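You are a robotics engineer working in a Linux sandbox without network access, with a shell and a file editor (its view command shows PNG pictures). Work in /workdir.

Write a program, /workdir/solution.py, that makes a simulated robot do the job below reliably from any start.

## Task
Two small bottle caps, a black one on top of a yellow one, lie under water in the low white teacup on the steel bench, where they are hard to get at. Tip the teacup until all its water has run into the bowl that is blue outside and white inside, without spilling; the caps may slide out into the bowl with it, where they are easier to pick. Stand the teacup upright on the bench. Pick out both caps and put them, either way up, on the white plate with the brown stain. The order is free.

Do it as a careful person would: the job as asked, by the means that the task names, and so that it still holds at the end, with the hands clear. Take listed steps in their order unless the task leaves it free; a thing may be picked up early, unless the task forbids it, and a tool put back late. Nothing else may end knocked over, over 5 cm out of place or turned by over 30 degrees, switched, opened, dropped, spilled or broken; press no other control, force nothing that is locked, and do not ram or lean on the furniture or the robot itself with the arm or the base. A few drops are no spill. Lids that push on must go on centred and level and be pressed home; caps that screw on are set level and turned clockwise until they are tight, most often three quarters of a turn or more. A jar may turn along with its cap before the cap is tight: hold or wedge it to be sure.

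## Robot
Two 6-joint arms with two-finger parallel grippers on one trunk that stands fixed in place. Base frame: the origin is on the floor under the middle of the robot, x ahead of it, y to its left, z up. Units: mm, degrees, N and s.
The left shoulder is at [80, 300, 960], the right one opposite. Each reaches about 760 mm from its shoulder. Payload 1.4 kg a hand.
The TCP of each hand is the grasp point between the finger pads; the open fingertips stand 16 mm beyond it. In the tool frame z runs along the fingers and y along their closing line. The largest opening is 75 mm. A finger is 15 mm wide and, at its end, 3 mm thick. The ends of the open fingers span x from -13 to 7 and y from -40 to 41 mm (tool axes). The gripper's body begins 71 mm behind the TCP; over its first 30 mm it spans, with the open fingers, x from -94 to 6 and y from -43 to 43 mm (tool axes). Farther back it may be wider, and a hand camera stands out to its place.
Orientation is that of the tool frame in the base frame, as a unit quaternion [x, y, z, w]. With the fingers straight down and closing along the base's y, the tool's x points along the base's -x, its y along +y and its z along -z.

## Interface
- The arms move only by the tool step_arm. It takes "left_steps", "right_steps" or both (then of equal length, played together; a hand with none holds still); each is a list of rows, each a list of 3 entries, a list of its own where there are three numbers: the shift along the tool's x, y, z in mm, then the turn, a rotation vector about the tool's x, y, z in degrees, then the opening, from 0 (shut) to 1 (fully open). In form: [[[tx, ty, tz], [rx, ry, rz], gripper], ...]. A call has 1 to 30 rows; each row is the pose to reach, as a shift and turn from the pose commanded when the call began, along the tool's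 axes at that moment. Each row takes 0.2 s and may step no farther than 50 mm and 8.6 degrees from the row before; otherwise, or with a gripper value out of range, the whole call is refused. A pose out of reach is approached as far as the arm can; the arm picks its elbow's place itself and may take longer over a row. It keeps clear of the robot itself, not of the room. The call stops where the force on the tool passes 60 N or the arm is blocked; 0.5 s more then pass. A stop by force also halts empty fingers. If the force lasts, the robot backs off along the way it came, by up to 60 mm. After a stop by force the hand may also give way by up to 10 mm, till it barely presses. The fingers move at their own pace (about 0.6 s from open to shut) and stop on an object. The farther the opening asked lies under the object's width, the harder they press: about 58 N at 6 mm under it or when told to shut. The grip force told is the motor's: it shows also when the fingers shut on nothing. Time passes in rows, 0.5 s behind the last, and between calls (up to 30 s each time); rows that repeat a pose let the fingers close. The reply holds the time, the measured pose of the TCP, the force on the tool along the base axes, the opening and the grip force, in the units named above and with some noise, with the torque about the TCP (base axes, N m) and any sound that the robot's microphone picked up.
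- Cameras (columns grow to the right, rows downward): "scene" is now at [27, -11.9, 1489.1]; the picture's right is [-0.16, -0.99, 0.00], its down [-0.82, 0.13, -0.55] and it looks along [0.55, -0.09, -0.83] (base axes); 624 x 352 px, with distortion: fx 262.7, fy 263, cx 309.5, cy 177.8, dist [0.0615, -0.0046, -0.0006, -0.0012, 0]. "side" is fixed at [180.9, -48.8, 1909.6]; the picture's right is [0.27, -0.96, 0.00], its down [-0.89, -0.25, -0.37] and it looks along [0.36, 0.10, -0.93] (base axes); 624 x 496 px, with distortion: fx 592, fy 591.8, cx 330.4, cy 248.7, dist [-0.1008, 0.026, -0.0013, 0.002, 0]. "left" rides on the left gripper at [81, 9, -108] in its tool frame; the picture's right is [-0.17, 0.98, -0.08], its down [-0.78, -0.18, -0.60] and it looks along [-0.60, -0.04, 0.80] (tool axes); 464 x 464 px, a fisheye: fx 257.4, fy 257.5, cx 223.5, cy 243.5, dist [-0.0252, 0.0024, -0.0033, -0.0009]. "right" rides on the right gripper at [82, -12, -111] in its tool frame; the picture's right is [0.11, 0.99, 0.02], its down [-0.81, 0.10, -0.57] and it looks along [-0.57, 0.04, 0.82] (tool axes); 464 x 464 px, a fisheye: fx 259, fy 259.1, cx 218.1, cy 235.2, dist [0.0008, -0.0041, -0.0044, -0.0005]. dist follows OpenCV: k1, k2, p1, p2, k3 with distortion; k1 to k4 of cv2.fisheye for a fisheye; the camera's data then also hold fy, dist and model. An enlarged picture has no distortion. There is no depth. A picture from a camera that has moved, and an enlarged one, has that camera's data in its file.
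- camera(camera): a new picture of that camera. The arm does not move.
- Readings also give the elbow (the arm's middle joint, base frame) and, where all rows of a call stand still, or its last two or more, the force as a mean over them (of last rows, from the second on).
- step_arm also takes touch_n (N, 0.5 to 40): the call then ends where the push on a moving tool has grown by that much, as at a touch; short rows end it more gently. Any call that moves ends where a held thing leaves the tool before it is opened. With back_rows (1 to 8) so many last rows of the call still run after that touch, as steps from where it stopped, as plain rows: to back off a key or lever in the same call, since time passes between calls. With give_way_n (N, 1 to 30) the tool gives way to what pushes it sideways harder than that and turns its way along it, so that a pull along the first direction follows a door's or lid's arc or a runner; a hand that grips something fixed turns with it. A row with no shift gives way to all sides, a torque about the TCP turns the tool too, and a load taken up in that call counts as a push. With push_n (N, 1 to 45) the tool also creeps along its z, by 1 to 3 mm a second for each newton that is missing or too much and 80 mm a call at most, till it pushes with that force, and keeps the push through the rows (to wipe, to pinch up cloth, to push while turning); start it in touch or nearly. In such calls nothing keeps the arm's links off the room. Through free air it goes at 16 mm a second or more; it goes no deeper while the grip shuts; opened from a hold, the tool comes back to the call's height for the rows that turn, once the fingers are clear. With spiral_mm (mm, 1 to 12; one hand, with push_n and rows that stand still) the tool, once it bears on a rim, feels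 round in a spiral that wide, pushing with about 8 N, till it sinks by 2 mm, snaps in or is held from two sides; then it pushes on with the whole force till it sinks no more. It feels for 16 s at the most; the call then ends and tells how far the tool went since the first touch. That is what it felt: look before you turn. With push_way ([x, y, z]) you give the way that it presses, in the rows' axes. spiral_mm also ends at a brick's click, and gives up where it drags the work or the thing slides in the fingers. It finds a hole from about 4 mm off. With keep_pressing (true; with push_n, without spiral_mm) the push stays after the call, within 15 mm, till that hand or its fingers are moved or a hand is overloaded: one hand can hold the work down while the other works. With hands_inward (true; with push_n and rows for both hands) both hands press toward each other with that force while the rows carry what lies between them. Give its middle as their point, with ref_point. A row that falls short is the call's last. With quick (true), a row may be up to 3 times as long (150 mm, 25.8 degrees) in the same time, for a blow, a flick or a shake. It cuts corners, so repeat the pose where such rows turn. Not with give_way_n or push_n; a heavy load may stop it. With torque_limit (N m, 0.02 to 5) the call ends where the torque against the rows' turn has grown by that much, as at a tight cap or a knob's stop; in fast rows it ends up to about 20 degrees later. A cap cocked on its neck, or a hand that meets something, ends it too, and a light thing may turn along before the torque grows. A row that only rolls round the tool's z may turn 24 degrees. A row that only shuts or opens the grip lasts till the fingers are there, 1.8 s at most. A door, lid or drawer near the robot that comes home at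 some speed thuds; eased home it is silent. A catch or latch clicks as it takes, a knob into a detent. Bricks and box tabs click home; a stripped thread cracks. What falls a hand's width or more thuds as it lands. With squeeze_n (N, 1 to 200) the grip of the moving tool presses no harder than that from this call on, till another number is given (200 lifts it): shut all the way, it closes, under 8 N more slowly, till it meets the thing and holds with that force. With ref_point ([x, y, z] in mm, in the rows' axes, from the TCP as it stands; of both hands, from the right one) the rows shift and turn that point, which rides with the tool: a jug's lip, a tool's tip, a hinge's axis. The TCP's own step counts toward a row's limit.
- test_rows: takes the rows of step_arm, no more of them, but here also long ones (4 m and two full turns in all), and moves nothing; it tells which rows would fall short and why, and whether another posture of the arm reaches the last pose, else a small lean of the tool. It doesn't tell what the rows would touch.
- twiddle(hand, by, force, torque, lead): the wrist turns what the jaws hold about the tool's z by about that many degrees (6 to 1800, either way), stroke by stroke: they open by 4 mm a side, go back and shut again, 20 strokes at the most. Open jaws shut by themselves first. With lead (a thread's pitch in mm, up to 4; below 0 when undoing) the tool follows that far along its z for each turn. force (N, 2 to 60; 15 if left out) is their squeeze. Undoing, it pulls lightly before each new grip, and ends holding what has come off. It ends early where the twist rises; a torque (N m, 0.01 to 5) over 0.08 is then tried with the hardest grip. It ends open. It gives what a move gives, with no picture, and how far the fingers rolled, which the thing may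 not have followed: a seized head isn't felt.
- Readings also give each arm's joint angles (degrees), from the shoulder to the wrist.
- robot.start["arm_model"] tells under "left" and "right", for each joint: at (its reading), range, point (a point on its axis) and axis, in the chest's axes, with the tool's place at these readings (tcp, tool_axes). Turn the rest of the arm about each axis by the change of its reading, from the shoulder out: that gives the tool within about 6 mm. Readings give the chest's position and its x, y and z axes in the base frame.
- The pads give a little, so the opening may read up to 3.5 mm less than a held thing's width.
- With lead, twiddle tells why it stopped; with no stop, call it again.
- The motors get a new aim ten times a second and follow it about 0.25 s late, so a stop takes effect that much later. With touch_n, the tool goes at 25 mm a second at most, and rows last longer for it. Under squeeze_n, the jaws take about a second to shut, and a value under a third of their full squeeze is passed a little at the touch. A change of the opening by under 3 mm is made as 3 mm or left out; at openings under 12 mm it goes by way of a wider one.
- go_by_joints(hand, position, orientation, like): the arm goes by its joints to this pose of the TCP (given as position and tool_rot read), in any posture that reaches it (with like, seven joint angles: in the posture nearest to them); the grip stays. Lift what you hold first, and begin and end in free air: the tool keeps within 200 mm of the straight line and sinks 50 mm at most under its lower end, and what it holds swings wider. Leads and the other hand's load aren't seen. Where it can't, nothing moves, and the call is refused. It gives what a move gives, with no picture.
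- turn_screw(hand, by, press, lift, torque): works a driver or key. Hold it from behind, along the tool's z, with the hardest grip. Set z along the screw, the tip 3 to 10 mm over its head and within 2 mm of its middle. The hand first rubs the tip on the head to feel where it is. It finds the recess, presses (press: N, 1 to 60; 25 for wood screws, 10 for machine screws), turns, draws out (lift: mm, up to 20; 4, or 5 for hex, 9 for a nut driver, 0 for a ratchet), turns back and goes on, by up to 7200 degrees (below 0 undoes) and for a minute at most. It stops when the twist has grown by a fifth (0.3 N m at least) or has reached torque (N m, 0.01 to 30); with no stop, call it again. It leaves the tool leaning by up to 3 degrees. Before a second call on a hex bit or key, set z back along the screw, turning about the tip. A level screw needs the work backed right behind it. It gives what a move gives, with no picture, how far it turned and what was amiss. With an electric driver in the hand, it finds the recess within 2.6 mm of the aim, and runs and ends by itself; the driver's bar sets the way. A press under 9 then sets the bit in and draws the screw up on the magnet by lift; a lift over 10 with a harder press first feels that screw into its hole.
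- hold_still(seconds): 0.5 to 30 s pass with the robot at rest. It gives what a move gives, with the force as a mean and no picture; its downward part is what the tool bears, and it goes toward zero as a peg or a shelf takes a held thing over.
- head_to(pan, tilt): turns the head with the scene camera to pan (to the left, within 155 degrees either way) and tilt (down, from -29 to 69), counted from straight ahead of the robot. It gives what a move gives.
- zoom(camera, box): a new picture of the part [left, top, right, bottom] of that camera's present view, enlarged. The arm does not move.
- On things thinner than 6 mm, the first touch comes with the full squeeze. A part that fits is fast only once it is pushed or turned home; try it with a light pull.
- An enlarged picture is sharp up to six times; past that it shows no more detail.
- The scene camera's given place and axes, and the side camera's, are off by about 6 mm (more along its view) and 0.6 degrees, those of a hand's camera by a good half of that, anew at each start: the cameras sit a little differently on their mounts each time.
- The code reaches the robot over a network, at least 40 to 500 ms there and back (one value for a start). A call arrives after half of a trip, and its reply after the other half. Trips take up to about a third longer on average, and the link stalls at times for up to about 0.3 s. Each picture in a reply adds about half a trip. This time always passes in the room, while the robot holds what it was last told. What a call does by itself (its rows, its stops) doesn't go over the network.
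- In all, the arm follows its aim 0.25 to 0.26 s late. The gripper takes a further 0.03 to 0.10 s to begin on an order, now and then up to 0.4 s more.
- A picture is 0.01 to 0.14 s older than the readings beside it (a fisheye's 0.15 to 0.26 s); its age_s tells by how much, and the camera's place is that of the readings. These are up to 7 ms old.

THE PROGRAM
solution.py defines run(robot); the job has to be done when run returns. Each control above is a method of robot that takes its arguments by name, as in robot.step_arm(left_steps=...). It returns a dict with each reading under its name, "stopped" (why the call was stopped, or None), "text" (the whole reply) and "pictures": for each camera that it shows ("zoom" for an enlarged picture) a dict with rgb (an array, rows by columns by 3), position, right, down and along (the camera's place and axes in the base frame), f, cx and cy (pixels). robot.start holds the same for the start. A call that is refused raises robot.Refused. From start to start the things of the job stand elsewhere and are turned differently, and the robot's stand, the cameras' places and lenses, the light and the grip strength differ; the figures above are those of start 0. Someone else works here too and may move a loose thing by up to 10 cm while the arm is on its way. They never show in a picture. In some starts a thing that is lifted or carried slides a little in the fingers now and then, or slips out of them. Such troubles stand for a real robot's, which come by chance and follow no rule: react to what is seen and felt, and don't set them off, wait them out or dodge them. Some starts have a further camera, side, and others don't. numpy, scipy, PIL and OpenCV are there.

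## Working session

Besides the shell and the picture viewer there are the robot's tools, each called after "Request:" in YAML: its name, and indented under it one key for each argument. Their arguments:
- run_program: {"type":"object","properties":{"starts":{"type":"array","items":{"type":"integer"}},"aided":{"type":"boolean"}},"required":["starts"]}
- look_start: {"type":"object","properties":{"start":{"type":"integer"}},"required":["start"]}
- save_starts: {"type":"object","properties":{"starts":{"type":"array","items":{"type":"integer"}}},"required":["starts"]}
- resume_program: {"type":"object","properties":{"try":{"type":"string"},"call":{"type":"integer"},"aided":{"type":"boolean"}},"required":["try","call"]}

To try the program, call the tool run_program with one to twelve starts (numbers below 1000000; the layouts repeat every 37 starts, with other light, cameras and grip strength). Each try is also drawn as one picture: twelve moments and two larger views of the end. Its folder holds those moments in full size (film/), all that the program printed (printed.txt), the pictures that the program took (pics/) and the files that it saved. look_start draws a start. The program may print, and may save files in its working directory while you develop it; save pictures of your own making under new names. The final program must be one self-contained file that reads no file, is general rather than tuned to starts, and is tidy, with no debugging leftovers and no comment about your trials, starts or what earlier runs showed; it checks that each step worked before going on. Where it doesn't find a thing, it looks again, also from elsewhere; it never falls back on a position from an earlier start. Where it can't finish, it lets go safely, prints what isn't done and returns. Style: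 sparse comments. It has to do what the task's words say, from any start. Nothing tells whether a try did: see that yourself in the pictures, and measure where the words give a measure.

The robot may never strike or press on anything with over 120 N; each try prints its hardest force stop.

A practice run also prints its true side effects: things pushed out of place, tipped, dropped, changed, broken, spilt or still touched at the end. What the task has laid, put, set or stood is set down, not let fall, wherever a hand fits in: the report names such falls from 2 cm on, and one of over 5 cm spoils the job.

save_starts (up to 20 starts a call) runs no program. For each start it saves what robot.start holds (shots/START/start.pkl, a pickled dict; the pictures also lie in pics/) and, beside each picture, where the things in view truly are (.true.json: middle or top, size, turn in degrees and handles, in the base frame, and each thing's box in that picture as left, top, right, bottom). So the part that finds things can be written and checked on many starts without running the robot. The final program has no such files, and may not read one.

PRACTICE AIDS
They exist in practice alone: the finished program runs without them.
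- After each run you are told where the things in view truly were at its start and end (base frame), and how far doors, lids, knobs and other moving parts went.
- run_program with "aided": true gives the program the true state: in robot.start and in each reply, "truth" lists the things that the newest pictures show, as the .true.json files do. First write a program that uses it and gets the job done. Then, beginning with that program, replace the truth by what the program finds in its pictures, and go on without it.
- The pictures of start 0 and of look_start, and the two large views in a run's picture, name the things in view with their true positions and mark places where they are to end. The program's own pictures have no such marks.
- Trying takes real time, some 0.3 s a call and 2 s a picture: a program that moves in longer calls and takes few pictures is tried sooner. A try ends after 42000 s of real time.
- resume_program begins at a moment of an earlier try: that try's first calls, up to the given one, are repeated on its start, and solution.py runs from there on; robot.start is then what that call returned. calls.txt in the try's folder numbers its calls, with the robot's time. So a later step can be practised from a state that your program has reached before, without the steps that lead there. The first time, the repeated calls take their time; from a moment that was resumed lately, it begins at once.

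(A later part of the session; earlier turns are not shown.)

```bash
cd /workdir/dev && cat build.sh && wc -l p*.py && cat p1_geom.py p2_vis.py
```

```text
#!/bin/bash
cd /workdir/dev
if [ "$1" = final ]; then cat p[0-9]_*.py | grep -v '#DBG' > ../solution.py; else cat p[0-9]_*.py dbg.py $1 > ../solution.py; fi
python3 -m py_compile ../solution.py; rm -rf ../__pycache__
  158 p1_geom.py
  273 p2_vis.py
  210 p3_arm.py
  174 p4_job.py
  159 p5_cup.py
  247 p6_caps.py
 1221 total
"""Empty the teacup into the bowl, stand it back on the bench and lay both bottle caps on the plate."""
from collections import namedtuple

import cv2
import numpy as np
from scipy.interpolate import PchipInterpolator
from scipy.optimize import least_squares
from scipy.spatial.transform import Rotation

UP = np.array([0., 0., 1.])


class Trouble(Exception):
    """A step could not be done."""


# ---------------------------------------------------------------- geometry

def unit(v):
    v = np.asarray(v, float)
    return v / np.maximum(np.linalg.norm(v, axis=-1, keepdims=True), 1e-12)


def spin(vector):
    return Rotation.from_rotvec(vector, degrees=True).as_matrix()


def turn(axis, degrees):
    return spin(unit(axis) * np.asarray(degrees, float)[..., None])


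def rotvec(R):
    return Rotation.from_matrix(R).as_rotvec(degrees=True)


def heading(degrees):
    a = np.radians(degrees)
    return np.stack([np.cos(a), np.sin(a), np.zeros_like(a)], -1)


def ring(n):
    return heading(np.arange(n) * 360 / n)


def azimuth(v):
    return np.degrees(np.arctan2(v[1], v[0]))


def apart(a, b):
    return np.abs((a - b + 180) % 360 - 180)


def angle(a, b):
    return np.degrees(np.arccos(np.clip(unit(a) @ unit(b), -1, 1)))


def flat_distance(a, b):
    return np.linalg.norm((a - b)[..., :2], axis=-1)


def align(a, b):
    """The shortest turn that takes direction a to direction b."""
    return turn(np.cross(a, b) + [1e-9, 0, 0], angle(a, b))


def tool(az, lean):
    """Fingers down, leant by `lean` toward the heading `az`, the camera behind them."""
    return turn(UP, az) @ turn([0, 1, 0], -lean) @ np.diag([-1., 1., -1.])


def placed(points, p, R):
    """Points of the tool at each of a row of poses."""
    return p[:, None] + points @ R.transpose(0, 2, 1)


def grid(*axes):
    return np.stack(np.meshgrid(*axes, indexing='ij'), -1).reshape(-1, len(axes)).astype(float)


FINGER = [(4, 16), (-3, 16), (6, 5), (7, -10), (7, -25), (7, -40), (7, -52),
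          (-14, 6), (-27, -6), (-40, -17), (-52, -27), (-72, -36), (-90, -40), (-90, -52)]
TIP, PAD = np.array([4., 0., 16.]), np.array([-1., 0., 10.5])


def finger_points(gap, side):
    return np.array([(x, side * (gap / 2 + k * (3 + 0.37 * (16 - z))), z) for x, z in FINGER for k in (0, 1)])


def body_points(camera):
    plate = grid([-94, -69, -44, -19, 6], [-45, -22, 0, 22, 45], [-55, -80])
    barrel = [ring(8) * r + [-44, 0, z] for r, z in ((31, -105), (31, -130), (42, -166), (42, -200))]
    stalk = np.linspace([-15, 0, -125], camera, 5)
    return np.concatenate([plate, *barrel, stalk, camera + grid([-16, 16], [-14, 14], [-20, 10])])


# ---------------------------------------------------------------- things

class Vessel:
    """A round vessel: outer wall as (height, radius), inner face as (radius, height), and where its rim was last seen."""

    def __init__(self, name, wall, inside, rim, lip):
        self.name, self.rim, self.lip = name, rim, lip
        self.height, self.radius = wall[-1]
        self.wall = PchipInterpolator(*np.array(wall, float).T)
        self.inside = np.array(inside, float).T
        self.top = self.surveyed = self.view = None
        self.axis = UP

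    def set_surveyed(self, view, top, axis, bench):
        self.top = self.surveyed = view.p + (top - view.p) * (bench + self.height - view.p[2]) / (top - view.p)[2]
        self.view, self.axis = view, axis

    def upright(self):
        return self.axis[2] == 1

    def level(self, P):
        """The height of the inner face under each point."""
        return self.top[2] - self.height + np.interp(flat_distance(P, self.top), *self.inside)

    def overlap(self, P, margin):
        """How far each point has to rise to pass `margin` clear of the vessel."""
        r = np.arange(0, self.radius + 0.5, 0.5)
        rho = np.arange(0, self.radius + margin + 2, 0.5)
        d2 = margin ** 2 - (rho[:, None] - r) ** 2
        roof = np.where(d2 >= 0, np.interp(r, *self.inside) + np.sqrt(np.abs(d2)), -999).max(1)
        roof += self.top[2] - self.height + self.radius * np.hypot(*self.axis[:2])
        return np.interp(flat_distance(P, self.top), rho, roof) - P[..., 2]


def teacup():
    return Vessel('teacup', [(0, 24), (4, 24.5), (12, 30.3), (20, 36), (28, 39.5), (36, 41), (46, 42.2), (62, 43)],
                  [(0, 12), (16, 14), (28, 19), (36, 28), (39, 40), (40.4, 62), (43, 62)], 41.7, 1.3)


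def blue_bowl():
    return Vessel('bowl', [(0, 36.5), (6, 37.5), (12, 46), (22, 56.3), (35, 64.8), (50, 70.8), (68, 74.5)],
                  [(0, 9), (32, 10), (42, 15), (52, 23), (61, 35), (68, 50), (72, 68), (74.5, 68)], 72.8, 0.6)


def white_plate():
    return Vessel('plate', [(0, 58), (20, 99.3)], [(0, 6), (58, 6.5), (99.3, 20)], 98.3, 1.0)


HANDLE = np.array([(50, -7), (57, -7), (63, -12), (66, -20), (63, -29), (55, -36)], float)


def cup_points(cup, handle):
    """The teacup's outside, from the middle of its rim."""
    wall = [ring(16) * cup.wall(h) + UP * (h - cup.height) for h in (0, 20, 36, cup.height)]
    loop = [heading(handle + a) * (HANDLE[:, :1] + 3) + UP * HANDLE[:, 1:] for a in (-8, 8)]
    return np.concatenate(wall + loop)


CAP_RADIUS, CAP_HEIGHT = 15.5, 12.5
COLOURS = ('black', 'yellow')
Cap = namedtuple('Cap', 'colour place fullness covered vessel')


# ---------------------------------------------------------------- pictures

class View:
    def __init__(self, picture):
        self.rgb = np.ascontiguousarray(picture['rgb'])
        self.h, self.w = self.rgb.shape[:2]
        self.p = np.array(picture['position'], float)
        self.R = np.array([picture['right'], picture['down'], picture['along']], float).T
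        self.f = np.array([picture['f'], picture.get('fy', picture['f'])], float)
        self.c = np.array([picture['cx'], picture['cy']], float)
        self.k = picture.get('dist')
        self.fisheye = self.k is not None and picture.get('model') == 'fisheye'
        self.soft = cv2.GaussianBlur(self.rgb.astype(np.float32), (0, 0), 0.9)
        self.hidden = np.zeros((self.h, self.w), np.uint8)
        if self.fisheye:
            y, x = np.mgrid[:self.h, :self.w]
            self.hidden[np.hypot(x - self.c[0], y - self.c[1]) > 1.03 * self.f[0]] = 1

    def project(self, P):
        X, k = (np.asarray(P, float) - self.p) @ self.R, self.k
        if self.fisheye:
            r = np.maximum(np.hypot(X[..., 0], X[..., 1]), 1e-9)
            t = np.arctan2(r, X[..., 2])
            t2 = np.minimum(t * t, 2.0)
            u = X[..., :2] * (t * (1 + t2 * (k[0] + t2 * (k[1] + t2 * (k[2] + t2 * k[3])))) / r)[..., None]
        else:
            u = X[..., :2] / np.maximum(X[..., 2:], 1.0)
            if k is not None:
                x, y = u[..., 0], u[..., 1]
                r2 = np.minimum(x * x + y * y, 4.0)
                g = 1 + r2 * (k[0] + r2 * (k[1] + r2 * k[4]))
                u = np.stack([x * g + 2 * k[2] * x * y + k[3] * (r2 + 2 * x * x),
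                              y * g + 2 * k[3] * x * y + k[2] * (r2 + 2 * y * y)], -1)
        return np.clip(u * self.f + self.c, -9000, 9000)

    def scale(self, P):
        """Pixels to a millimetre at P."""
        d = np.asarray(P) - self.p
        return self.f[0] / (np.linalg.norm(d) if self.fisheye else max(d @ self.R[:, 2], 1.0))

    def hide(self, P, grow=0.025):
        """Marks the convex body with corners P as blocking the view."""
        P = (P[:, None] + P[None]).reshape(-1, 3) / 2
        P = P[(P - self.p) @ self.R[:, 2] > 5]
        if len(P) > 2:
            hull = cv2.convexHull(self.project(P).astype(np.int32))
            cv2.fillConvexPoly(self.hidden, hull, 1)
            cv2.polylines(self.hidden, [hull], True, 1, int(2 * grow * self.f[0]) + 1)

    def visible(self, px):
        x, y = px[..., 0], px[..., 1]
        inside = (x > 2) & (y > 2) & (x < self.w - 3) & (y < self.h - 3)
        return inside & (self.hidden[np.clip(y, 0, self.h - 1).astype(int), np.clip(x, 0, self.w - 1).astype(int)] == 0)

    def colours(self, P):
        px = self.project(P).reshape(1, -1, 2)
        return sample(self.soft, px)[0][self.visible(px)[0]]


def sample(image, px):
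    px = px.astype(np.float32)
    return cv2.remap(image, px[..., 0], px[..., 1], cv2.INTER_LINEAR, borderMode=cv2.BORDER_REPLICATE)


def finger_shift(view, p, R, gap):
    """How well the fingers' outline is seen, and how far it lies off its place in the tool's axes."""
    edge = ([(4, 3.3 + 0.17 * d, 16 - d, 0, 1, 0) for d in range(3, 24, 3)]
            + [(-3 - 1.1 * d, 0.05 * d, 16 - d, 0, -1, 0) for d in range(4, 32, 4)]
            + [(4, y, 16, 0.85, 0, 0.5) for y in (1, 1.6, 2.3)])
    edge = np.array(edge) + [0, gap / 2, 0, 0, 0, 0]
    P, N = np.split(np.concatenate([edge, edge * [1, -1, 1, 1, -1, 1]]), 2, 1)
    grey, F, best = np.log(view.soft.mean(2) + 25), align(UP, R.T @ (p - view.p)), np.zeros(3)
    for step in (1, 0.25):
        s = np.arange(-8, 9) * step
        shifts = best + grid(s, s, 2 * s) @ F.T
        outside, inside = (sample(grey, view.project(p + (shifts[:, None] + P + k * N) @ R.T)) for k in (0.6, -0.6))
        fits = np.tanh((outside - inside) / 0.3).mean(1)
        best = shifts[fits.argmax()]
    return fits.max(), best


def outline(vessel, eye):
    """Edge points, their normals and the sign of their contrast (0: either), seen from `eye`, in the rim's frame."""
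    out = ring(72)
    core = out * vessel.rim - UP * vessel.lip
    N = unit(np.cross(np.cross(UP, out), eye - core))
    near = out @ eye > vessel.rim
    if eye[2] < 0.08 * np.linalg.norm(eye):
        upper = near if eye[2] < 0 else ~near
        N = N * np.sign(N[:, 2:])
        parts = [((core + N * vessel.lip)[upper], N[upper], 0)]
    else:
        near &= vessel.name == 'teacup'
        parts = [(core + N * vessel.lip, N, -1 * near), ((core - N * vessel.lip)[near], N[near], 1)]
    if vessel.name != 'plate':
        h = np.linspace(9, vessel.height - 3, 120)
        r, slope, z = vessel.wall(h), vessel.wall(h, 1), h - vessel.height
        c = (r + slope * (eye[2] - z)) / max(np.hypot(*eye[:2]), 1e-6)
        ok = np.flatnonzero(np.cumprod(np.abs(c[::-1]) < 1)[::-1])
        for side in (-1, 1) if len(ok) > 1 else ():
            o = heading(azimuth(eye) + side * np.degrees(np.arccos(c[ok])))
            P = o * r[ok, None] + UP * z[ok, None]
            run = np.r_[0, np.cumsum(np.linalg.norm(np.diff(P, axis=0), axis=1))]
            pick = np.unique(np.searchsorted(run, np.arange(0, run[-1], vessel.rim / 14)))
            parts.append((P[pick], unit(o - UP * slope[ok, None])[pick], 0))
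    return (np.concatenate([p for p, _, _ in parts]), np.concatenate([n for _, n, _ in parts]),
            np.concatenate([np.full(len(p), s) for p, _, s in parts]))


def nearest_edges(view, px, normals, sign, reach):
    """Offset and contrast of the strongest edge along each normal."""
    s = np.arange(-reach - 1, reach + 1.01, 0.5)
    v = np.log(sample(view.soft, px[:, None] + normals[:, None] * s[:, None]) + 25)
    d, s = v[:, 4:] - v[:, :-4], s[2:-2]
    g = np.where(sign[:, None] == 0, np.sqrt((d * d).mean(-1)), np.maximum(d.mean(-1) * sign[:, None], 0))
    k = (g * (1 - 0.5 * (s / reach) ** 2)).argmax(1)
    return s[k], g[np.arange(len(k)), k] * view.visible(px) * (np.abs(s[k]) < reach)


def fit_vessel(view, vessel, top, axis, tilt):
    """Draws the outline onto the picture's edges; gives the share of it that is borne out, the rim's middle and the axis."""
    B, leant, share = align(UP, axis), np.zeros(2), 0.0
    for mm in (5, 3, 2, 1.5, 1.5):
        P, N, sign = outline(vessel, (view.p - top) @ B)
        px, scale = view.project(top + P @ B.T), view.scale(top)
        n = unit(view.project(top + (P + N) @ B.T) - px)
        reach = int(np.clip(round(mm * scale), 2, 40))
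        offset, contrast = nearest_edges(view, px, n, sign, reach)
        weight = np.sqrt(np.clip(contrast / 0.05, 0, 1))

        def misfit(x):
            moved = view.project(top + x[:3] + P @ (B @ spin([x[3], x[4], 0])).T)
            return np.r_[weight * (((moved - px) * n).sum(1) - offset), (leant + x[3:]) / tilt, x[:3] / 100]

        x = least_squares(misfit, np.zeros(5), loss='soft_l1', f_scale=max(0.5, reach / 6), max_nfev=12).x
        top, B, leant = top + x[:3], B @ spin([x[3], x[4], 0]), leant + x[3:]
        good = (contrast > 0.025) & (np.abs(offset) <= max(1.0, 0.7 * scale))
        share = good.sum() / max(view.visible(px).sum(), 0.55 * len(px))
    return share, top, B[:, 2]


def rim_scores(view, radius, tops, blur, axis):
    """How well a circle about each of `tops` follows edges."""
    sigma = float(np.clip(blur * view.scale(tops.mean(0)), 1, 12))
    grey = np.log(cv2.GaussianBlur(view.rgb[..., :2].mean(2, dtype=np.float32), (0, 0), sigma) + 25)
    slope = np.dstack([cv2.Sobel(grey, -1, 1, 0), cv2.Sobel(grey, -1, 0, 1)]) * (sigma / 3.2)
    slope /= np.linalg.norm(slope, axis=2, keepdims=True) + 0.06
    circle, scores = ring(40) @ align(UP, axis).T * radius, []
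    for part in np.array_split(tops, 1 + len(tops) // 8000):
        px = view.project(part[:, None] + circle)
        t = unit(np.roll(px, 1, 1) - np.roll(px, -1, 1))
        g, seen = sample(slope, px), view.visible(px)
        s = np.abs(g[..., 0] * t[..., 1] - g[..., 1] * t[..., 0]) - np.abs((g * t).sum(-1))
        scores.append((s * seen).sum(1) / np.maximum(seen.sum(1), 26))
    return np.concatenate(scores)


def find_near(view, vessel, top, axis, span, tilt):
    """The best fit within `span` of a guess, across the line of sight."""
    F = align(UP, top - view.p)
    steps = np.arange(-span, span + 1, 3.0)
    tops = top + grid(steps, steps, np.linspace(-0.07, 0.07, 5) * np.linalg.norm(top - view.p)) @ F.T
    fits = []
    for lean in (-4, 0, 4) if tilt > 2 else (0,):
        a = turn(np.cross(F[:, 2], axis), lean) @ axis
        fits.append(fit_vessel(view, vessel, tops[rim_scores(view, vessel.rim + vessel.lip, tops, 1.5, a).argmax()], a, tilt))
    return max(fits, key=lambda fit: fit[0])


def peaks(places, scores, count, spacing):
    scores, found = scores.copy(), []
    for _ in range(count):
        k = scores.argmax()
        found.append((scores[k], places[k]))
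        scores[flat_distance(places, places[k]) < spacing] = -9
    return found


def warmth(colours):
    """Red against blue."""
    return np.log((colours[..., 0] + 15) / (colours[..., 2] + 15))


def looks_right(view, vessel, top):
    """Checks the colours that tell the three vessels from other round things."""
    white = view.colours(top + np.concatenate([ring(36) * vessel.rim * k for k in (0.8, 0.88, 0.95)]))
    if len(white) < 20:
        return False
    white = np.percentile(white, 70, axis=0)
    if white.mean() < 0.8 * np.median(view.soft.mean(2)):
        return False
    if vessel.name == 'plate':
        stain = view.colours(top + grid(np.arange(-36, 37, 3), np.arange(-36, 37, 3), [-11]))
        return len(stain) < 400 or np.percentile(warmth(stain), 97) > warmth(white) + 0.15
    toward = heading(azimuth(view.p - top) + np.arange(-60, 61, 5))
    wall = view.colours(top + np.concatenate([toward * vessel.wall(vessel.height - d) - UP * d for d in (2, 8, 14, 20)]))
    if len(wall) < 10:
        return True
    blue = np.percentile(warmth(wall), 30) < warmth(white) - 0.3
    return blue == (vessel.name == 'bowl')


def handle_azimuth(view, cup):
    angles = np.arange(0, 360, 3.0)
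    out = heading(angles)[:, None]
    middle = cup.top + out * HANDLE[:, :1] + UP * HANDLE[:, 1:]
    across = np.cross(UP, out) * 11
    grey = np.log(view.soft.mean(2) + 25)
    mid, left, right = (sample(grey, view.project(middle + k * across)) for k in (0, 1, -1))
    body = cv2.convexHull(view.project(cup.top + cup_points(cup, 0)[:64]).astype(np.float32))
    clear = np.array([[cv2.pointPolygonTest(body, (float(x), float(y)), True) < -3 * view.scale(cup.top) for x, y in row]
                      for row in view.project(middle)])
    ridge = np.maximum(np.minimum(mid - left, mid - right), 0.5 * np.minimum(left - mid, right - mid))
    score = (np.maximum(ridge, 0) * clear).sum(1)
    return angles[(score + np.roll(score, 1) + np.roll(score, -1)).argmax()]


def cap_masks(view, P, vessel):
    """Which of the level grid of points P look black and which yellow, against their surroundings."""
    px = view.project(P)
    seen = view.visible(px)
    if vessel is not None:
        at_rim = P + (view.p - P) * (vessel.top[2] - P[0, 0, 2]) / (view.p[2] - P[0, 0, 2])
        seen &= flat_distance(at_rim, vessel.top) < vessel.rim - 3
    colour, plain = np.log(sample(view.soft, px) + 8), seen
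    for _ in range(3):
        mean = cv2.GaussianBlur(np.dstack([colour * plain[..., None], plain]).astype(np.float32), (0, 0), 20)
        r, g, b = np.moveaxis(colour - mean[..., :3] / np.maximum(mean[..., 3:], 1e-6), -1, 0)
        plain = seen & (g > -0.25) & (g - b < 0.2)
    return {'black': seen & (np.maximum(r, b) < -0.48) & (np.abs(r - b) < 0.35),
            'yellow': seen & (g - b > 0.45) & (r - g < 0.35 * (g - b))}


def solid(mask):
    """The mask with its holes filled and its thin parts gone."""
    mask = cv2.morphologyEx(mask.astype(np.uint8), cv2.MORPH_CLOSE, np.ones((3, 3)))
    cv2.drawContours(mask, cv2.findContours(mask, cv2.RETR_EXTERNAL, cv2.CHAIN_APPROX_SIMPLE)[0], -1, 1, -1)
    return cv2.morphologyEx(mask, cv2.MORPH_OPEN, cv2.getStructuringElement(cv2.MORPH_ELLIPSE, (5, 5)))


def find_caps(view, middle, span, vessel=None):
    """The caps within `span` of a point and at its height, in a vessel or on the bench; the most complete first."""
    steps = np.arange(-span, span + 1)
    P = middle + grid(steps, steps, [0]).reshape(len(steps), -1, 3)
    masks, caps = cap_masks(view, P, vessel), []
    blobs = {colour: solid(mask) for colour, mask in masks.items()}
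    count, groups = cv2.connectedComponents(cv2.dilate(blobs['black'] | blobs['yellow'], np.ones((3, 3))))
    for colour, other in (COLOURS, COLOURS[::-1]):
        cells = np.argwhere(blobs[colour])
        for group in range(1, count):
            blob = cells[groups[tuple(cells.T)] == group].astype(np.int32)
            if len(blob) < 130:
                continue
            (i, j), radius = cv2.minEnclosingCircle(blob)
            place = middle + [i - span, j - span, 0]
            stretch = CAP_HEIGHT * flat_distance(place, view.p) / (view.p[2] - place[2])
            if 11 < radius < CAP_RADIUS + stretch / 2 + 5:
                hull = cv2.fillConvexPoly(np.zeros(groups.shape, np.uint8), cv2.convexHull(blob), 1).T > 0
                fullness = len(blob) / (CAP_RADIUS * (np.pi * CAP_RADIUS + 1.5 * stretch))
                caps.append(Cap(colour, place, fullness, masks[other][hull].mean(), vessel))
    return sorted(caps, key=lambda cap: -cap.fullness)


def water_tint(view, cup):
    """The strength of the blue-green line that water draws on the teacup's far wall."""
    away = heading(azimuth(cup.top - view.p) + np.arange(-60, 61, 5))
    tints = []
    for height in np.arange(14, cup.height - 1):
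        wall = view.colours(cup.top + away * np.interp(height, *cup.inside[::-1]) + UP * (height - cup.height))
        tints.append(-np.median(warmth(wall)) if len(wall) else np.nan)
    return np.nanmax(tints) - np.nanmax(tints[-8:])
```

```bash
cd /workdir/dev && cat p3_arm.py p4_job.py
```

```text
# ---------------------------------------------------------------- arms

class Kinematics:
    """Forward and closed-form inverse kinematics from the robot's arm model."""

    def __init__(self, model, chest):
        used = [j for j, axis in enumerate(model['axis']) if any(axis)]
        self.at, self.range, self.axes = (np.array(model[k], float)[used] for k in ('at', 'range', 'axis'))
        self.points = P = np.array(model['point'], float)[used] + chest
        self.tcp = np.array(model['tcp']) + chest
        self.R = spin(rotvec(np.array(model['tool_axes'], float).T))
        A = self.axes
        wrist = P[5] + A[5] * ((P[4] - P[5]) @ A[5])
        self.wrist = self.R.T @ (wrist - self.tcp)
        self.hub = np.array([P[0, 0], P[0, 1], P[1, 2]])
        self.lengths = np.linalg.norm(np.diff([self.hub, P[1], P[2], P[3], wrist], axis=0), axis=1)
        self.sign = np.sign([A[0, 2], 1, 1, 1, A[4] @ np.cross(wrist - P[3], A[1]), A[5] @ self.R[:, 2]])
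        self.zero = np.zeros(6)
        self.zero = self.at - self.joints(self.tcp, self.R)

    def joints(self, p, R):
        l0, l1, l2, l3 = self.lengths
        w = p + R @ self.wrist - self.hub
        a1 = np.arctan2(w[..., 1], w[..., 0])
        out = heading(np.degrees(a1))
        x, y, z = np.moveaxis(np.einsum('...i,...ij->...j', np.cross(UP, out), R), -1, 0)
        pitch = np.arctan2(-R[..., 2, 2], (R[..., :, 2] * out).sum(-1))
        r = (w * out).sum(-1) - l0 - l3 * np.cos(pitch)
        h = -w[..., 2] - l3 * np.sin(pitch)
        c = (r * r + h * h - l1 * l1 - l2 * l2) / (2 * l1 * l2)
        a3 = np.arccos(np.clip(c, -1, 1)) - np.maximum(c - 1, 0)
        a2 = np.arctan2(h, r) - np.arctan2(l2 * np.sin(a3), l1 + l2 * np.cos(a3))
        q = np.stack([a1, a2, a3, pitch - a2 - a3, np.arcsin(np.clip(z, -1, 1)), np.arctan2(x, y)], -1)
        return self.zero + self.sign * np.degrees(q)

    def pose(self, q):
        p, R = self.tcp, self.R
        for j in range(5, -1, -1):
            M = turn(self.axes[j], q[..., j] - self.at[j])
            p, R = self.points[j] + (M @ (p - self.points[j])[..., None])[..., 0], M @ R
        return p, R


def spaced(poses, speed, spin_rate):
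    """Rows along a chain of poses, easing in and out, at no more than these mm and degrees a row."""
    P = np.array([p for p, _ in poses])
    turns = np.array([rotvec(b @ a.T) for (_, a), (_, b) in zip(poses, poses[1:])])
    cost = np.maximum(np.linalg.norm(np.diff(P, axis=0), axis=1) / speed, np.linalg.norm(turns, axis=1) / spin_rate)
    run = np.r_[0, np.cumsum(cost + 1e-6)]
    n = int(np.ceil(run[-1])) + 2
    pace = np.minimum(np.minimum(np.arange(1, n + 1), np.arange(n, 0, -1)), 3)
    rows = []
    for s in np.interp(np.cumsum(pace) / pace.sum() * run[-1], run, np.arange(len(run))):
        i = min(int(s), len(turns) - 1)
        rows.append((P[i] + (P[i + 1] - P[i]) * (s - i), spin(turns[i] * (s - i)) @ poses[i][1]))
    return rows


# Degrees by which each joint usually trails its command, falling and rising.
LAG = np.array([[-0.25, -0.65, -0.55, -0.35, -0.25, -0.22], [0.15, 0.65, 0.4, 0.3, 0.2, 0.22]])


class Arm:
    """An arm whose poses are corrected for the joints' offsets and whose commands run ahead of their friction."""

    def __init__(self, robot, side):
        self.robot, self.side = robot, side
        self.kin = Kinematics(robot.start['arm_model'][side], np.array(robot.start['chest position'], float))
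        self.offsets, self.origin, self.sightings = np.zeros(6), np.zeros(3), []
        self.mount, self.mount_fit = np.zeros(3), 0.45
        self.lag = LAG.copy()
        self.load = None
        self.read(robot.start)
        self.sent = self.reading
        self.opening = float(np.clip(self.gap, 0, 75))
        self.camera = self.R.T @ (robot.start['pictures'][side]['position'] - self.p)
        self.view(robot.start['pictures'][side])

    def read(self, reply):
        self.reading = (np.array(reply[self.side + '_position'], float), Rotation.from_quat(reply[self.side + '_tool_rot']).as_matrix())
        self.q = self.kin.joints(*self.reading)
        self.p, self.R = self.pose(self.q)
        self.gap = reply[self.side + '_finger_gap']

    def pose(self, q):
        p, R = self.kin.pose(q + self.offsets)
        return p + self.origin, R

    def joints(self, p, R):
        return self.kin.joints(p - self.origin, R) - self.offsets

    def margin(self, p, R):
        """Degrees left to the nearest joint end; a nearly straight elbow or wrist counts as an end."""
        q, (low, high) = self.joints(p, R), self.kin.range.T
        return np.minimum(q - low - [0, 0, 24, 0, 9, 0], high - q - [0, 0, 0, 0, 9, 0]).min(-1)

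    def azimuth(self, p):
        return azimuth(p - self.kin.hub)

    def shape(self, gap):
        return np.concatenate([finger_points(gap, -1), finger_points(gap, 1), body_points(self.camera)])

    def has_crept(self, picture):
        p, R = self.reading
        return np.linalg.norm(p + R @ self.camera - picture['position']) > 0.9

    def view(self, picture):
        """A picture of this hand's camera, set at its corrected place, with the gripper masked."""
        view, (p, R) = View(picture), self.reading
        view.p, view.R = self.p + self.R @ R.T @ (view.p - p), self.R @ R.T @ view.R
        if view.fisheye and self.gap > 60 and self.mount_fit < 0.8:
            fit, shift = finger_shift(view, self.p, self.R, self.gap)
            dbg('mount', self.side, float(fit), shift)  #DBG
            if fit > self.mount_fit:
                self.mount, self.mount_fit = -shift, fit
        view.p = view.p + self.R @ self.mount
        for part in (finger_points(self.gap, -1), finger_points(self.gap, 1), grid([-96, 9], [-52, 52], [-60, -82]),
                     grid([-74, -14], [-28, 28], [-82, -150])):
            view.hide(self.p + part @ self.R.T)
        return view

    def calibrate(self, top, axis, surveyed):
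        """Fits the joints' offsets so that all vessels seen so far stand upright at their surveyed places; gives `top` corrected."""
        self.sightings.append((self.q, self.R.T @ (top - self.p), self.R.T @ axis, surveyed))
        q, tops, axes, places = map(np.array, zip(*self.sightings))
        slant = np.clip(2 * np.linalg.norm(np.cross(unit(tops - self.camera), axes), axis=1, keepdims=True), 0.3, 1)

        def misfit(x):
            p, R = self.kin.pose(q + x[:6])
            off = p + x[6:] + (R @ tops[..., None])[..., 0] - places
            tilt = np.degrees((R @ axes[..., None])[:, :2, 0]) * slant
            return np.r_[off.ravel() / 3.5, tilt.ravel() / 1.2, x / [1.2, 1.2, 1.2, 2, 2.5, 2.5, 8, 8, 8]]

        x = least_squares(misfit, np.r_[self.offsets, self.origin], loss='soft_l1', f_scale=1.5).x
        self.offsets, self.origin = x[:6], x[6:]
        self.p, self.R = self.pose(self.q)
        dbg('     cal', x, 'res', self.p + self.R @ tops[-1] - surveyed, np.degrees(self.R @ axes[-1])[:2])  #DBG
        return self.p + self.R @ tops[-1]

    def sag(self, q):
        """What each joint needs in addition to bear the teacup, whose middle is at `load` in the tool's axes."""
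        if self.load is None:
            return 0
        p, R = self.kin.pose(q + np.eye(7, 6))
        z = (p + R @ self.load)[:, 2]
        return (z[:6] - z[6]) * [0, 0.075, 0.085, 0.55, 0.65, 0.65]

    def play(self, commands, **options):
        """Sends commanded poses as one call; false if the arm was stopped or fell short."""
        p0, R0 = self.sent
        rows = [[(R0.T @ (p - p0)).tolist(), rotvec(R0.T @ R).tolist(), self.opening / 75] for p, R in commands]
        reply = self.robot.step_arm(**{self.side + '_steps': rows}, **options)
        self.read(reply)
        self.last = reply  #DBG
        whole = not reply['stopped'] and 'out of reach' not in reply['text']
        self.sent = commands[-1] if whole else self.reading
        return whole

    def follow(self, poses, speed=30, spin_rate=6, touching=False):
        """Moves through the poses; unless they end in touch with something, learns how far each joint lags."""
        rows = spaced([(self.p, self.R)] + list(poses), speed, spin_rate)
        lead, goal, each = self.kin.joints(*self.sent) - self.q - self.sag(self.q), self.q, np.arange(6)
        rising, moved, commands = np.zeros(6, int), np.zeros(6, bool), []
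        for row in rows + rows[-1:]:
            q = self.joints(*row)
            going = np.abs(q - goal) > 0.08
            rising, goal, moved = np.where(going, q > goal, rising), np.where(going, q, goal), moved | going
            lead = lead + moved * np.clip(self.lag[rising, each] - lead, -0.6, 0.6)
            commands.append(self.kin.pose(q + lead + self.sag(q)))
        whole = all(self.play(commands[i:i + 30]) for i in range(0, len(commands), 30))
        if whole and not touching:
            self.lag[rising, each] += 0.6 * moved * (q - self.q)
            self.lag = np.clip(self.lag, LAG - 0.5, LAG + 0.5)
        dbg_move(self, *rows[-1])  #DBG
        dbg_joints(self, rising, moved, touching)  #DBG
        return whole

    def move(self, p, R, speed=12, touching=False):
        return self.follow([(p, R)], speed, 4, touching)

    def lower(self, p, R, above, touching=False):
        """Comes down on a pose with a halt at the offset `above`; false if the hand doesn't get there."""
        if not self.move(p + above, R, 9) or not self.move(p, R, 5, touching):
            return False
        if flat_distance(self.p, p) > 3 or not -5 < (self.p - p)[2] < 3:
            self.move(p, R, 3, touching)
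        return np.linalg.norm(self.p - p) < 9

    def raised(self, p, R, z):
        """The pose lifted to height z, leant outward as far as the wrist needs."""
        out = heading(self.azimuth(p))
        back, lean = grid([0, 15, 30, 55, 90], [0, 4, 8, 12, 16, 20, 25, -8, -16]).T
        p, R = np.r_[p[:2], max(p[2], z)] - out * back[:, None], turn(np.cross(out, UP), lean) @ R
        k = np.minimum(self.margin(p, R), 3).argmax()
        return p[k], R[k]

    def arc(self, start, end):
        """Poses on the way that the joints take when they all turn evenly."""
        a, b = self.joints(*start), self.joints(*end)
        return list(zip(*self.pose(np.linspace(a, b, 3 + int(np.abs(a - b).max() / 4))[1:-1]))) + [end]

    def wait(self, rows, **options):
        return self.play([self.sent] * rows, **options)

    def grip(self, opening, rows=4, squeeze=200):
        self.opening = float(opening)
        self.wait(rows, squeeze_n=squeeze)
        dbg_move(self, self.p, self.R)  #DBG


# ---------------------------------------------------------------- the job

class Job:
    def __init__(self, robot):
        self.robot = robot
        self.arm, self.idle = Arm(robot, 'right'), Arm(robot, 'left')
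        self.cup, self.bowl, self.plate = self.vessels = teacup(), blue_bowl(), white_plate()
        self.bench = self.handle = self.first_view = None
        self.grasp = self.held = self.firm_gap = self.cap_source = None
        self.undone = ['the teacup is not emptied'] + ['the %s cap is not on the plate' % colour for colour in COLOURS]

    # ------------------------------------------------------------ looking

    def picture(self, camera, box=None):
        arm = self.arm
        for again in (True, True, False):
            if box is None:
                picture = self.robot.camera(camera=camera)['pictures'][camera]
            else:
                picture = self.robot.zoom(camera=camera, box=[int(v) for v in box])['pictures']['zoom']
            if camera == 'scene':
                return View(picture)
            if not again or not arm.has_crept(picture):
                break
            arm.wait(1)
        view = arm.view(picture)
        if self.held is not None:
            view.hide(arm.p + self.held_points() @ arm.R.T)
        return view

    def zoom(self, camera, whole, middle, radius):
        """An enlarged picture of a ball, cut from the view `whole`."""
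        px = whole.project(middle + ring(12) @ align(UP, middle - whole.p).T * radius)
        low = np.clip(px.min(0), 0, [whole.w - 24, whole.h - 24])
        return self.picture(camera, [*low, *np.clip(px.max(0), low + 22, [whole.w - 1, whole.h - 1])])

    def head_views(self):
        """Whole and enlarged pictures of the bench, with the head turned one way after another."""
        for pan, tilt in ((-8, 52), (-28, 50), (14, 50), (-8, 42)):
            self.robot.head_to(pan=pan, tilt=tilt)
            whole = self.picture('scene')
            yield whole, self.picture('scene', np.outer([0.19, 0.81], [whole.w, whole.h]).ravel())

    def survey(self, vessels):
        """Finds vessels with the head camera."""
        for whole, wide in self.head_views():
            self.first_view = self.first_view or wide
            vessels = [v for v in vessels if not (self.spot(v, whole, wide) or v is self.cup and self.spot_leaning(whole, wide))]
            if not vessels:
                return
        raise Trouble('the %s is not to be seen' % vessels[0].name)

    def survey_all(self):
        for arm in (self.arm, self.idle):
            self.park(arm)
        self.survey([self.plate, self.bowl, self.cup])

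    def spot(self, vessel, whole, wide):
        found = []
        for level in self.arm.kin.hub[2] - np.arange(50, 180, 20) if self.bench is None else [self.bench]:
            tops = grid(np.arange(270, 840, 4), np.arange(-580, 440, 4), [level + vessel.height])
            found += peaks(tops, rim_scores(wide, vessel.radius, tops, 2, UP), 4, 30)
        found = [top for score, top in sorted(found, key=lambda f: -f[0]) if score > 0.3 and looks_right(wide, vessel, top)]
        for top in found[:3]:
            view = self.zoom('scene', whole, top - UP * vessel.height / 3, vessel.radius + 40)
            share, top, _ = find_near(view, vessel, top, UP, 9, 0.6)
            dbg_fit('spot', view, vessel, share, top, UP)  #DBG
            bench = top[2] - vessel.height if self.bench is None else self.bench
            if share > 0.58 and abs(top[2] - vessel.height - bench) < 22 and looks_right(view, vessel, top):
                self.bench = bench
                vessel.set_surveyed(view, top, UP, bench)
                if vessel is self.cup:
                    self.handle = handle_azimuth(view, vessel)
                return True
        return False

    def spot_leaning(self, whole, wide):
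        """Looks near its last place for a teacup that has slipped and come to rest on its handle."""
        cup, steps = self.cup, np.arange(-90, 91, 3)
        if cup.top is None:
            return False
        tops = np.r_[cup.top[:2], self.bench + cup.height] + grid(steps, steps, [0])
        axes = turn(heading(self.handle + np.arange(30, 151, 5)), 38) @ UP
        guesses = [peaks(tops, rim_scores(wide, cup.radius, tops, 2, axis), 1, 0)[0] + (axis,) for axis in axes]
        view = self.zoom('scene', whole, max(guesses, key=lambda guess: guess[0])[1] - UP * 20, cup.radius + 50)
        share, top, axis = max((fit_vessel(view, cup, top, axis, 8) for _, top, axis in guesses), key=lambda fit: fit[0])
        dbg_fit('lean', view, cup, share, top, axis)  #DBG
        if share > 0.6:
            cup.set_surveyed(view, top, axis, self.bench)
            self.handle = azimuth(axis)
        return share > 0.6

    def sight(self, vessel):
        """Measures a vessel with the hand's camera, which shares the errors of the arm's readings."""
        arm, whole = self.arm, self.picture(self.arm.side)
        slack = 33 if len(arm.sightings) < 2 else 18
        around = vessel.top + grid(np.arange(-120, 121, 4), np.arange(-120, 121, 4), [0])
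        for _, guess in [(1, vessel.top)] + peaks(around, rim_scores(whole, vessel.radius, around, 3, vessel.axis), 2, 25):
            view = self.zoom(arm.side, whole, guess - vessel.axis * 20, vessel.radius + 35) if vessel is self.cup else whole
            share, top, axis = find_near(view, vessel, guess, vessel.axis, slack, 4)
            dbg_fit('sight', view, vessel, share, top, axis)  #DBG
            if share > 0.7 and angle(axis, vessel.axis) < 0.4 * slack and abs(top[2] - vessel.top[2]) < 0.8 * slack:
                if flat_distance(top, vessel.surveyed) > slack:
                    vessel.surveyed = np.r_[top[:2], self.bench + vessel.height]
                p, R = arm.p, arm.R
                vessel.top, vessel.view = arm.calibrate(top, axis, vessel.surveyed) if vessel.upright() else top, view
                view.p, view.R = arm.p + arm.R @ R.T @ (view.p - p), arm.R @ R.T @ view.R
                return True
        return False

    def approach(self, vessel, go, search=None):
        """Calls `go` until the hand's camera finds the vessel where that move took it to be."""
        for _ in range(4):
            planned = vessel.top
            arrived = go()
            if not self.sight(vessel):
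                (search or self.survey_all)()
            elif arrived and flat_distance(vessel.top, planned) < 22:
                return
        raise Trouble('the hand does not get to the %s' % vessel.name)

    def look_down(self, place):
        """Brings the hand's camera as nearly over a place as the arm allows."""
        arm = self.arm
        az = arm.azimuth(place)
        back, high, lean, roll = grid(np.arange(0, 301, 20), np.arange(205, 326, 20), np.arange(0, 71, 7), [0, -75, 75, -105, 105]).T
        R = tool(az, lean) @ turn(UP, roll)
        eye = np.c_[place[:2] - heading(az)[:2] * back[:, None], self.bench + high]
        p, sight_line = eye - R @ arm.camera, unit(place - eye)
        slant = np.degrees(np.arccos(-sight_line[:, 2]))
        aside = np.degrees(np.arccos(np.minimum((sight_line * (R @ unit([-0.2, 0, 1]))).sum(1), 1)))
        cost = 0.5 * slant + 2 * np.maximum(slant - 32, 0) + 0.08 * high + 2 * np.maximum(aside - 12, 0) + 0.2 * np.abs(roll)
        cost[(arm.margin(p, R) < 4) | (p[:, 2] < self.bench + 125)] = np.inf
        return self.travel(p[cost.argmin()], R[cost.argmin()])

    def look_into(self, vessel):
        self.approach(vessel, lambda: self.look_down(vessel.top))

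    def caps_in(self, vessel, view, least=0.0):
        caps = find_caps(view, np.r_[vessel.top[:2], vessel.level(vessel.top) + 9], int(vessel.radius), vessel)
        caps = [cap for cap in caps if cap.fullness > least and flat_distance(cap.place, vessel.top) < 0.8 * vessel.radius]
        dbg_caps(self, vessel.name, view, caps)  #DBG
        return list({cap.colour: cap for cap in caps[::-1]}.values())

    # ------------------------------------------------------------ moving about

    def overlap(self, P, margin, but=None):
        """How far a set of points has to rise to be clear of the bench and the vessels."""
        need = self.bench + margin - P[..., 2]
        for vessel in self.vessels:
            if vessel is not but and not (vessel is self.cup and self.held is not None):
                need = np.maximum(need, vessel.overlap(P, margin))
        return need.max(-1)

    def travel(self, p, R, speed=30):
        """Goes to a pose, high enough to clear the vessels wherever they stand by now."""
        arm = self.arm
        shape = arm.shape(max(arm.gap, arm.opening))
        for z in self.bench + np.arange(100, 230, 10):
            a, b = arm.raised(arm.p, arm.R, z), arm.raised(p, R, z)
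            way = [a] + arm.arc(a, b)
            swept = np.concatenate([q + shape @ Q.T for q, Q in way])
            if swept[:, 2].min() > self.bench + self.bowl.height + 25 and self.overlap(swept, 22) <= 0:
                break
        return arm.follow(way + [(p, R)], speed)

    def park(self, arm):
        az = 52 * np.sign(arm.kin.hub[1])
        pose = (arm.kin.hub + heading(az) * 280 + UP * 80, tool(az, 15))
        for _ in range(2):
            if np.linalg.norm(arm.p - pose[0]) > 40:
                high = arm.raised(arm.p, arm.R, arm.kin.hub[2] + 55)
                arm.follow([high] + arm.arc(high, pose))
```

```bash
cd /workdir/dev && cat p5_cup.py
```

```text
    # ------------------------------------------------------------ the teacup

    def rim_pinch(self, az, side, lean):
        """The pose that pinches the teacup's wall, on its left (side 1) or right as seen along the heading `az`."""
        cup, B = self.cup, align(UP, self.cup.axis)
        R = B @ turn(heading(az), -7 * side) @ tool(az, lean)
        tip = cup.top + B @ (heading(az + 90 * side) * (cup.rim - 3) + heading(az) * 8 - UP * 25.5)
        return tip - R @ TIP, R

    def hover_at_cup(self):
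        """Chooses where to pinch the teacup and goes to above that place."""
        arm, cup, options = self.arm, self.cup, []
        for side, off, lean in grid([1, -1], np.arange(-60, 61, 5), [52, 46, 40]):
            az = arm.azimuth(cup.top) + off
            p, R = self.rim_pinch(az, side, lean)
            free = min(arm.margin(p + cup.axis * h, R) for h in (0, 100))
            if free > 5 and apart(az + 90 * side, self.handle) > 65 and self.overlap(p + arm.shape(32) @ R.T, 12, cup) < 0:
                over_handle = max(0, 55 - apart(az - 50 * side, self.handle))
                options.append((abs(off - 5 * side) + 3 * (52 - lean) + 2 * over_handle + 30 * (side < 0), (az, side, lean)))
        if not options:
            raise Trouble('the teacup cannot be reached')
        self.grasp = min(options)[1]
        p, R = self.rim_pinch(*self.grasp)
        arm.opening = 32
        return self.travel(p + cup.axis * 70, R)

    def take_cup(self, play):
        """Pinches the teacup's wall and lifts it a little; false if it slides by more than `play`."""
        arm, cup = self.arm, self.cup
        self.approach(cup, self.hover_at_cup)
        p, R = self.rim_pinch(*self.grasp)
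        if arm.lower(p, R, cup.axis * 34):
            arm.grip(0, 5)
        if not 5.4 - 0.25 * play < arm.gap < 11:
            self.release(26, cup.axis * 65)
            return False
        rim = arm.R.T @ (cup.top - arm.p)
        rim[1] = (cup.top - p) @ R[:, 1]
        self.held, arm.load = (rim, arm.R.T @ align(UP, cup.axis)), rim - 35 * cup.axis @ arm.R
        cup.top, cup.axis, self.firm_gap = cup.top - cup.axis * [70, 70, 0], UP, arm.gap
        return arm.move(*self.cup_pose(cup.top + UP * 20, np.eye(3)), 3) and self.slid() < play

    def slid(self):
        """About how far the teacup has slid: the flat fingers close farther on its curved wall near the rim."""
        return np.interp(self.firm_gap - self.arm.gap, [1, 3.4], [0, 12])

    def held_points(self):
        return self.held[0] + cup_points(self.cup, self.handle) @ self.held[1].T

    def cup_pose(self, top, B):
        """The tool's pose that has the held teacup's rim at `top` and its axes at B."""
        R = B @ self.held[1].T
        return top - R @ self.held[0], R

    def pour_poses(self, lip, toward, tilts):
        """Poses with the rim's point at azimuth `lip` low over the bowl, facing the headings `toward`, at these tilts."""
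        B = turn(UP, toward - lip) @ turn(heading(lip + 90), tilts)
        p, R = self.cup_pose(self.bowl.top - heading(toward) * 10 - B @ heading(lip) * self.cup.rim, B)
        rise = np.maximum(self.overlap(placed(np.r_[self.arm.shape(6), self.held_points()], p, R), 18), 0)
        return p + UP * rise[:, None], R, rise

    def plan_pour(self, steepest):
        """Chooses the point of the rim to pour over, and its heading at each tilt."""
        tilts, turns = np.arange(0, steepest + 1, 5.0), np.arange(-270, 271, 6.0)
        cells = grid(tilts, turns[:60])
        ends = grid(np.arange(len(turns)), np.arange(-15, 16)).astype(int)
        ends = ends[(ends.sum(1) >= 0) & (ends.sum(1) < len(turns))]
        best = (np.inf,)
        for lip in self.grasp[0] - self.grasp[1] * np.arange(25, 96, 7):
            p, R, rise = self.pour_poses(lip, cells[:, 1], cells[:, 0])
            free, rise = self.arm.margin(p, R).reshape(len(tilts), 60), rise.reshape(len(tilts), 60)
            for n in range(21, len(tilts) + 1):
                way = ends[:, :1] + ends[:, 1:] * np.linspace(0, 1, n)
                cell = (np.arange(n), np.rint(way).astype(int) % 60)
                least = free[cell].min(1)
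                cost = (-2 * tilts[n - 1] + 0.7 * rise[cell][:, -1] + 0.3 * rise[cell][:, 8:].mean(1) + 0.5 * np.abs(ends[:, 1])
                        - np.minimum(least, 8) + 0.4 * max(0, 50 - apart(lip, self.handle)) + np.where(least > 3, 0, np.inf))
                k = cost.argmin()
                if cost[k] < best[0]:
                    best = (cost[k], lip, turns[0] + 6 * way[k], tilts[:n])
        if len(best) == 1:
            raise Trouble('the teacup cannot be tipped over the bowl')
        dbg('plan', np.array(self.grasp), best[1], best[2][[0, -1]], best[3][-1])  #DBG
        return best[1:]

    def carry_cup(self, p, R):
        """Takes the upright teacup to a pose, turning it about the vertical only."""
        arm = self.arm
        s = np.linspace(0, 1, 16)[:, None]
        line, turned = arm.p + (p - arm.p) * s, spin(rotvec(R @ arm.R.T) * s) @ arm.R
        line[:, 2] = (line[:, 2] + self.overlap(placed(np.r_[arm.shape(6), self.held_points()], line, turned), 22)).max()
        return arm.follow(list(zip(line, turned)) + [(p, R)], 13, 4)

    def pour(self, steepest, play):
        """Tips the held teacup over the bowl and rights it again; false if it wasn't tipped all the way."""
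        arm, bowl = self.arm, self.bowl
        for _ in range(3):
            plan, planned = self.plan_pour(steepest), bowl.top
            p, R, _ = self.pour_poses(*plan)
            if not self.carry_cup(p[0] + UP * 4, R[0]) or self.slid() > play or not self.sight(bowl):
                return False
            if flat_distance(bowl.top, planned) < 16:
                break
        way = list(zip(*self.pour_poses(*plan)[:2]))
        for done in range(0, len(way), 5):
            tipped = arm.follow(way[done:done + 5], 8, 2.5)
            if not tipped:
                break
        else:
            done = len(way) - 1
            arm.wait(12)
        if arm.follow([(p + UP * 6, R) for p, R in way[done::-1]], 18):
            self.sight(bowl)
            self.spot(self.plate, *next(self.head_views()))
        return tipped

    def free_place(self):
        """The pose that stands the held teacup as near its old place as the bowl and the plate now allow."""
        arm, cup = self.arm, self.cup
        tops = cup.top + grid(np.arange(-48, 49, 8), np.arange(-96, 97, 8), [0])
        p, R = self.cup_pose(tops, np.eye(3))
        outside = tops[:, None] + cup_points(cup, self.handle)
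        room = np.min([flat_distance(outside, v.top).min(1) - v.radius for v in (self.bowl, self.plate)], axis=0)
        cost = (flat_distance(tops, cup.top) + 6 * np.maximum(18 - room, 0) + 999 * (arm.margin(p, R) < 3)
                + 6 * np.maximum(self.overlap(p[:, None] + arm.shape(26) @ R.T, 10), 0))
        return p[cost.argmin()], R

    def stand_cup(self):
        arm = self.arm
        p, R = self.free_place()
        for _ in range(3):
            if arm.gap < 1.5 or self.carry_cup(p + UP * 24, R):
                break
        if arm.gap > 1.5:
            p = p + UP * self.slid()
            arm.move(p + UP * 7, R, 4)
            arm.load = None
            arm.move(p - UP * 2, R, 2, touching=True)
        self.held = arm.load = None
        self.release(26, UP * 65)

    def release(self, opening, away):
        """Opens the fingers and takes them straight away."""
        arm = self.arm
        arm.grip(max(opening, arm.opening), 5)
        arm.follow([arm.raised(arm.p + away * k, arm.R, 0) for k in (0.5, 1)], 10, 4)

    def empty_cup(self, steepest):
        cup = self.cup
        for play in (2.2, 2.2, 2.2, 6, 6, 10, 10):
            tipped = self.take_cup(play) and self.pour(steepest, play)
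            if self.held is not None:
                self.stand_cup()
            self.survey_all()
            dbg('water', float(water_tint(cup.view, cup)))  #DBG
            if tipped and cup.upright() and not water_tint(cup.view, cup) > 0.035:
                return
        raise Trouble('the teacup could not be emptied')
```

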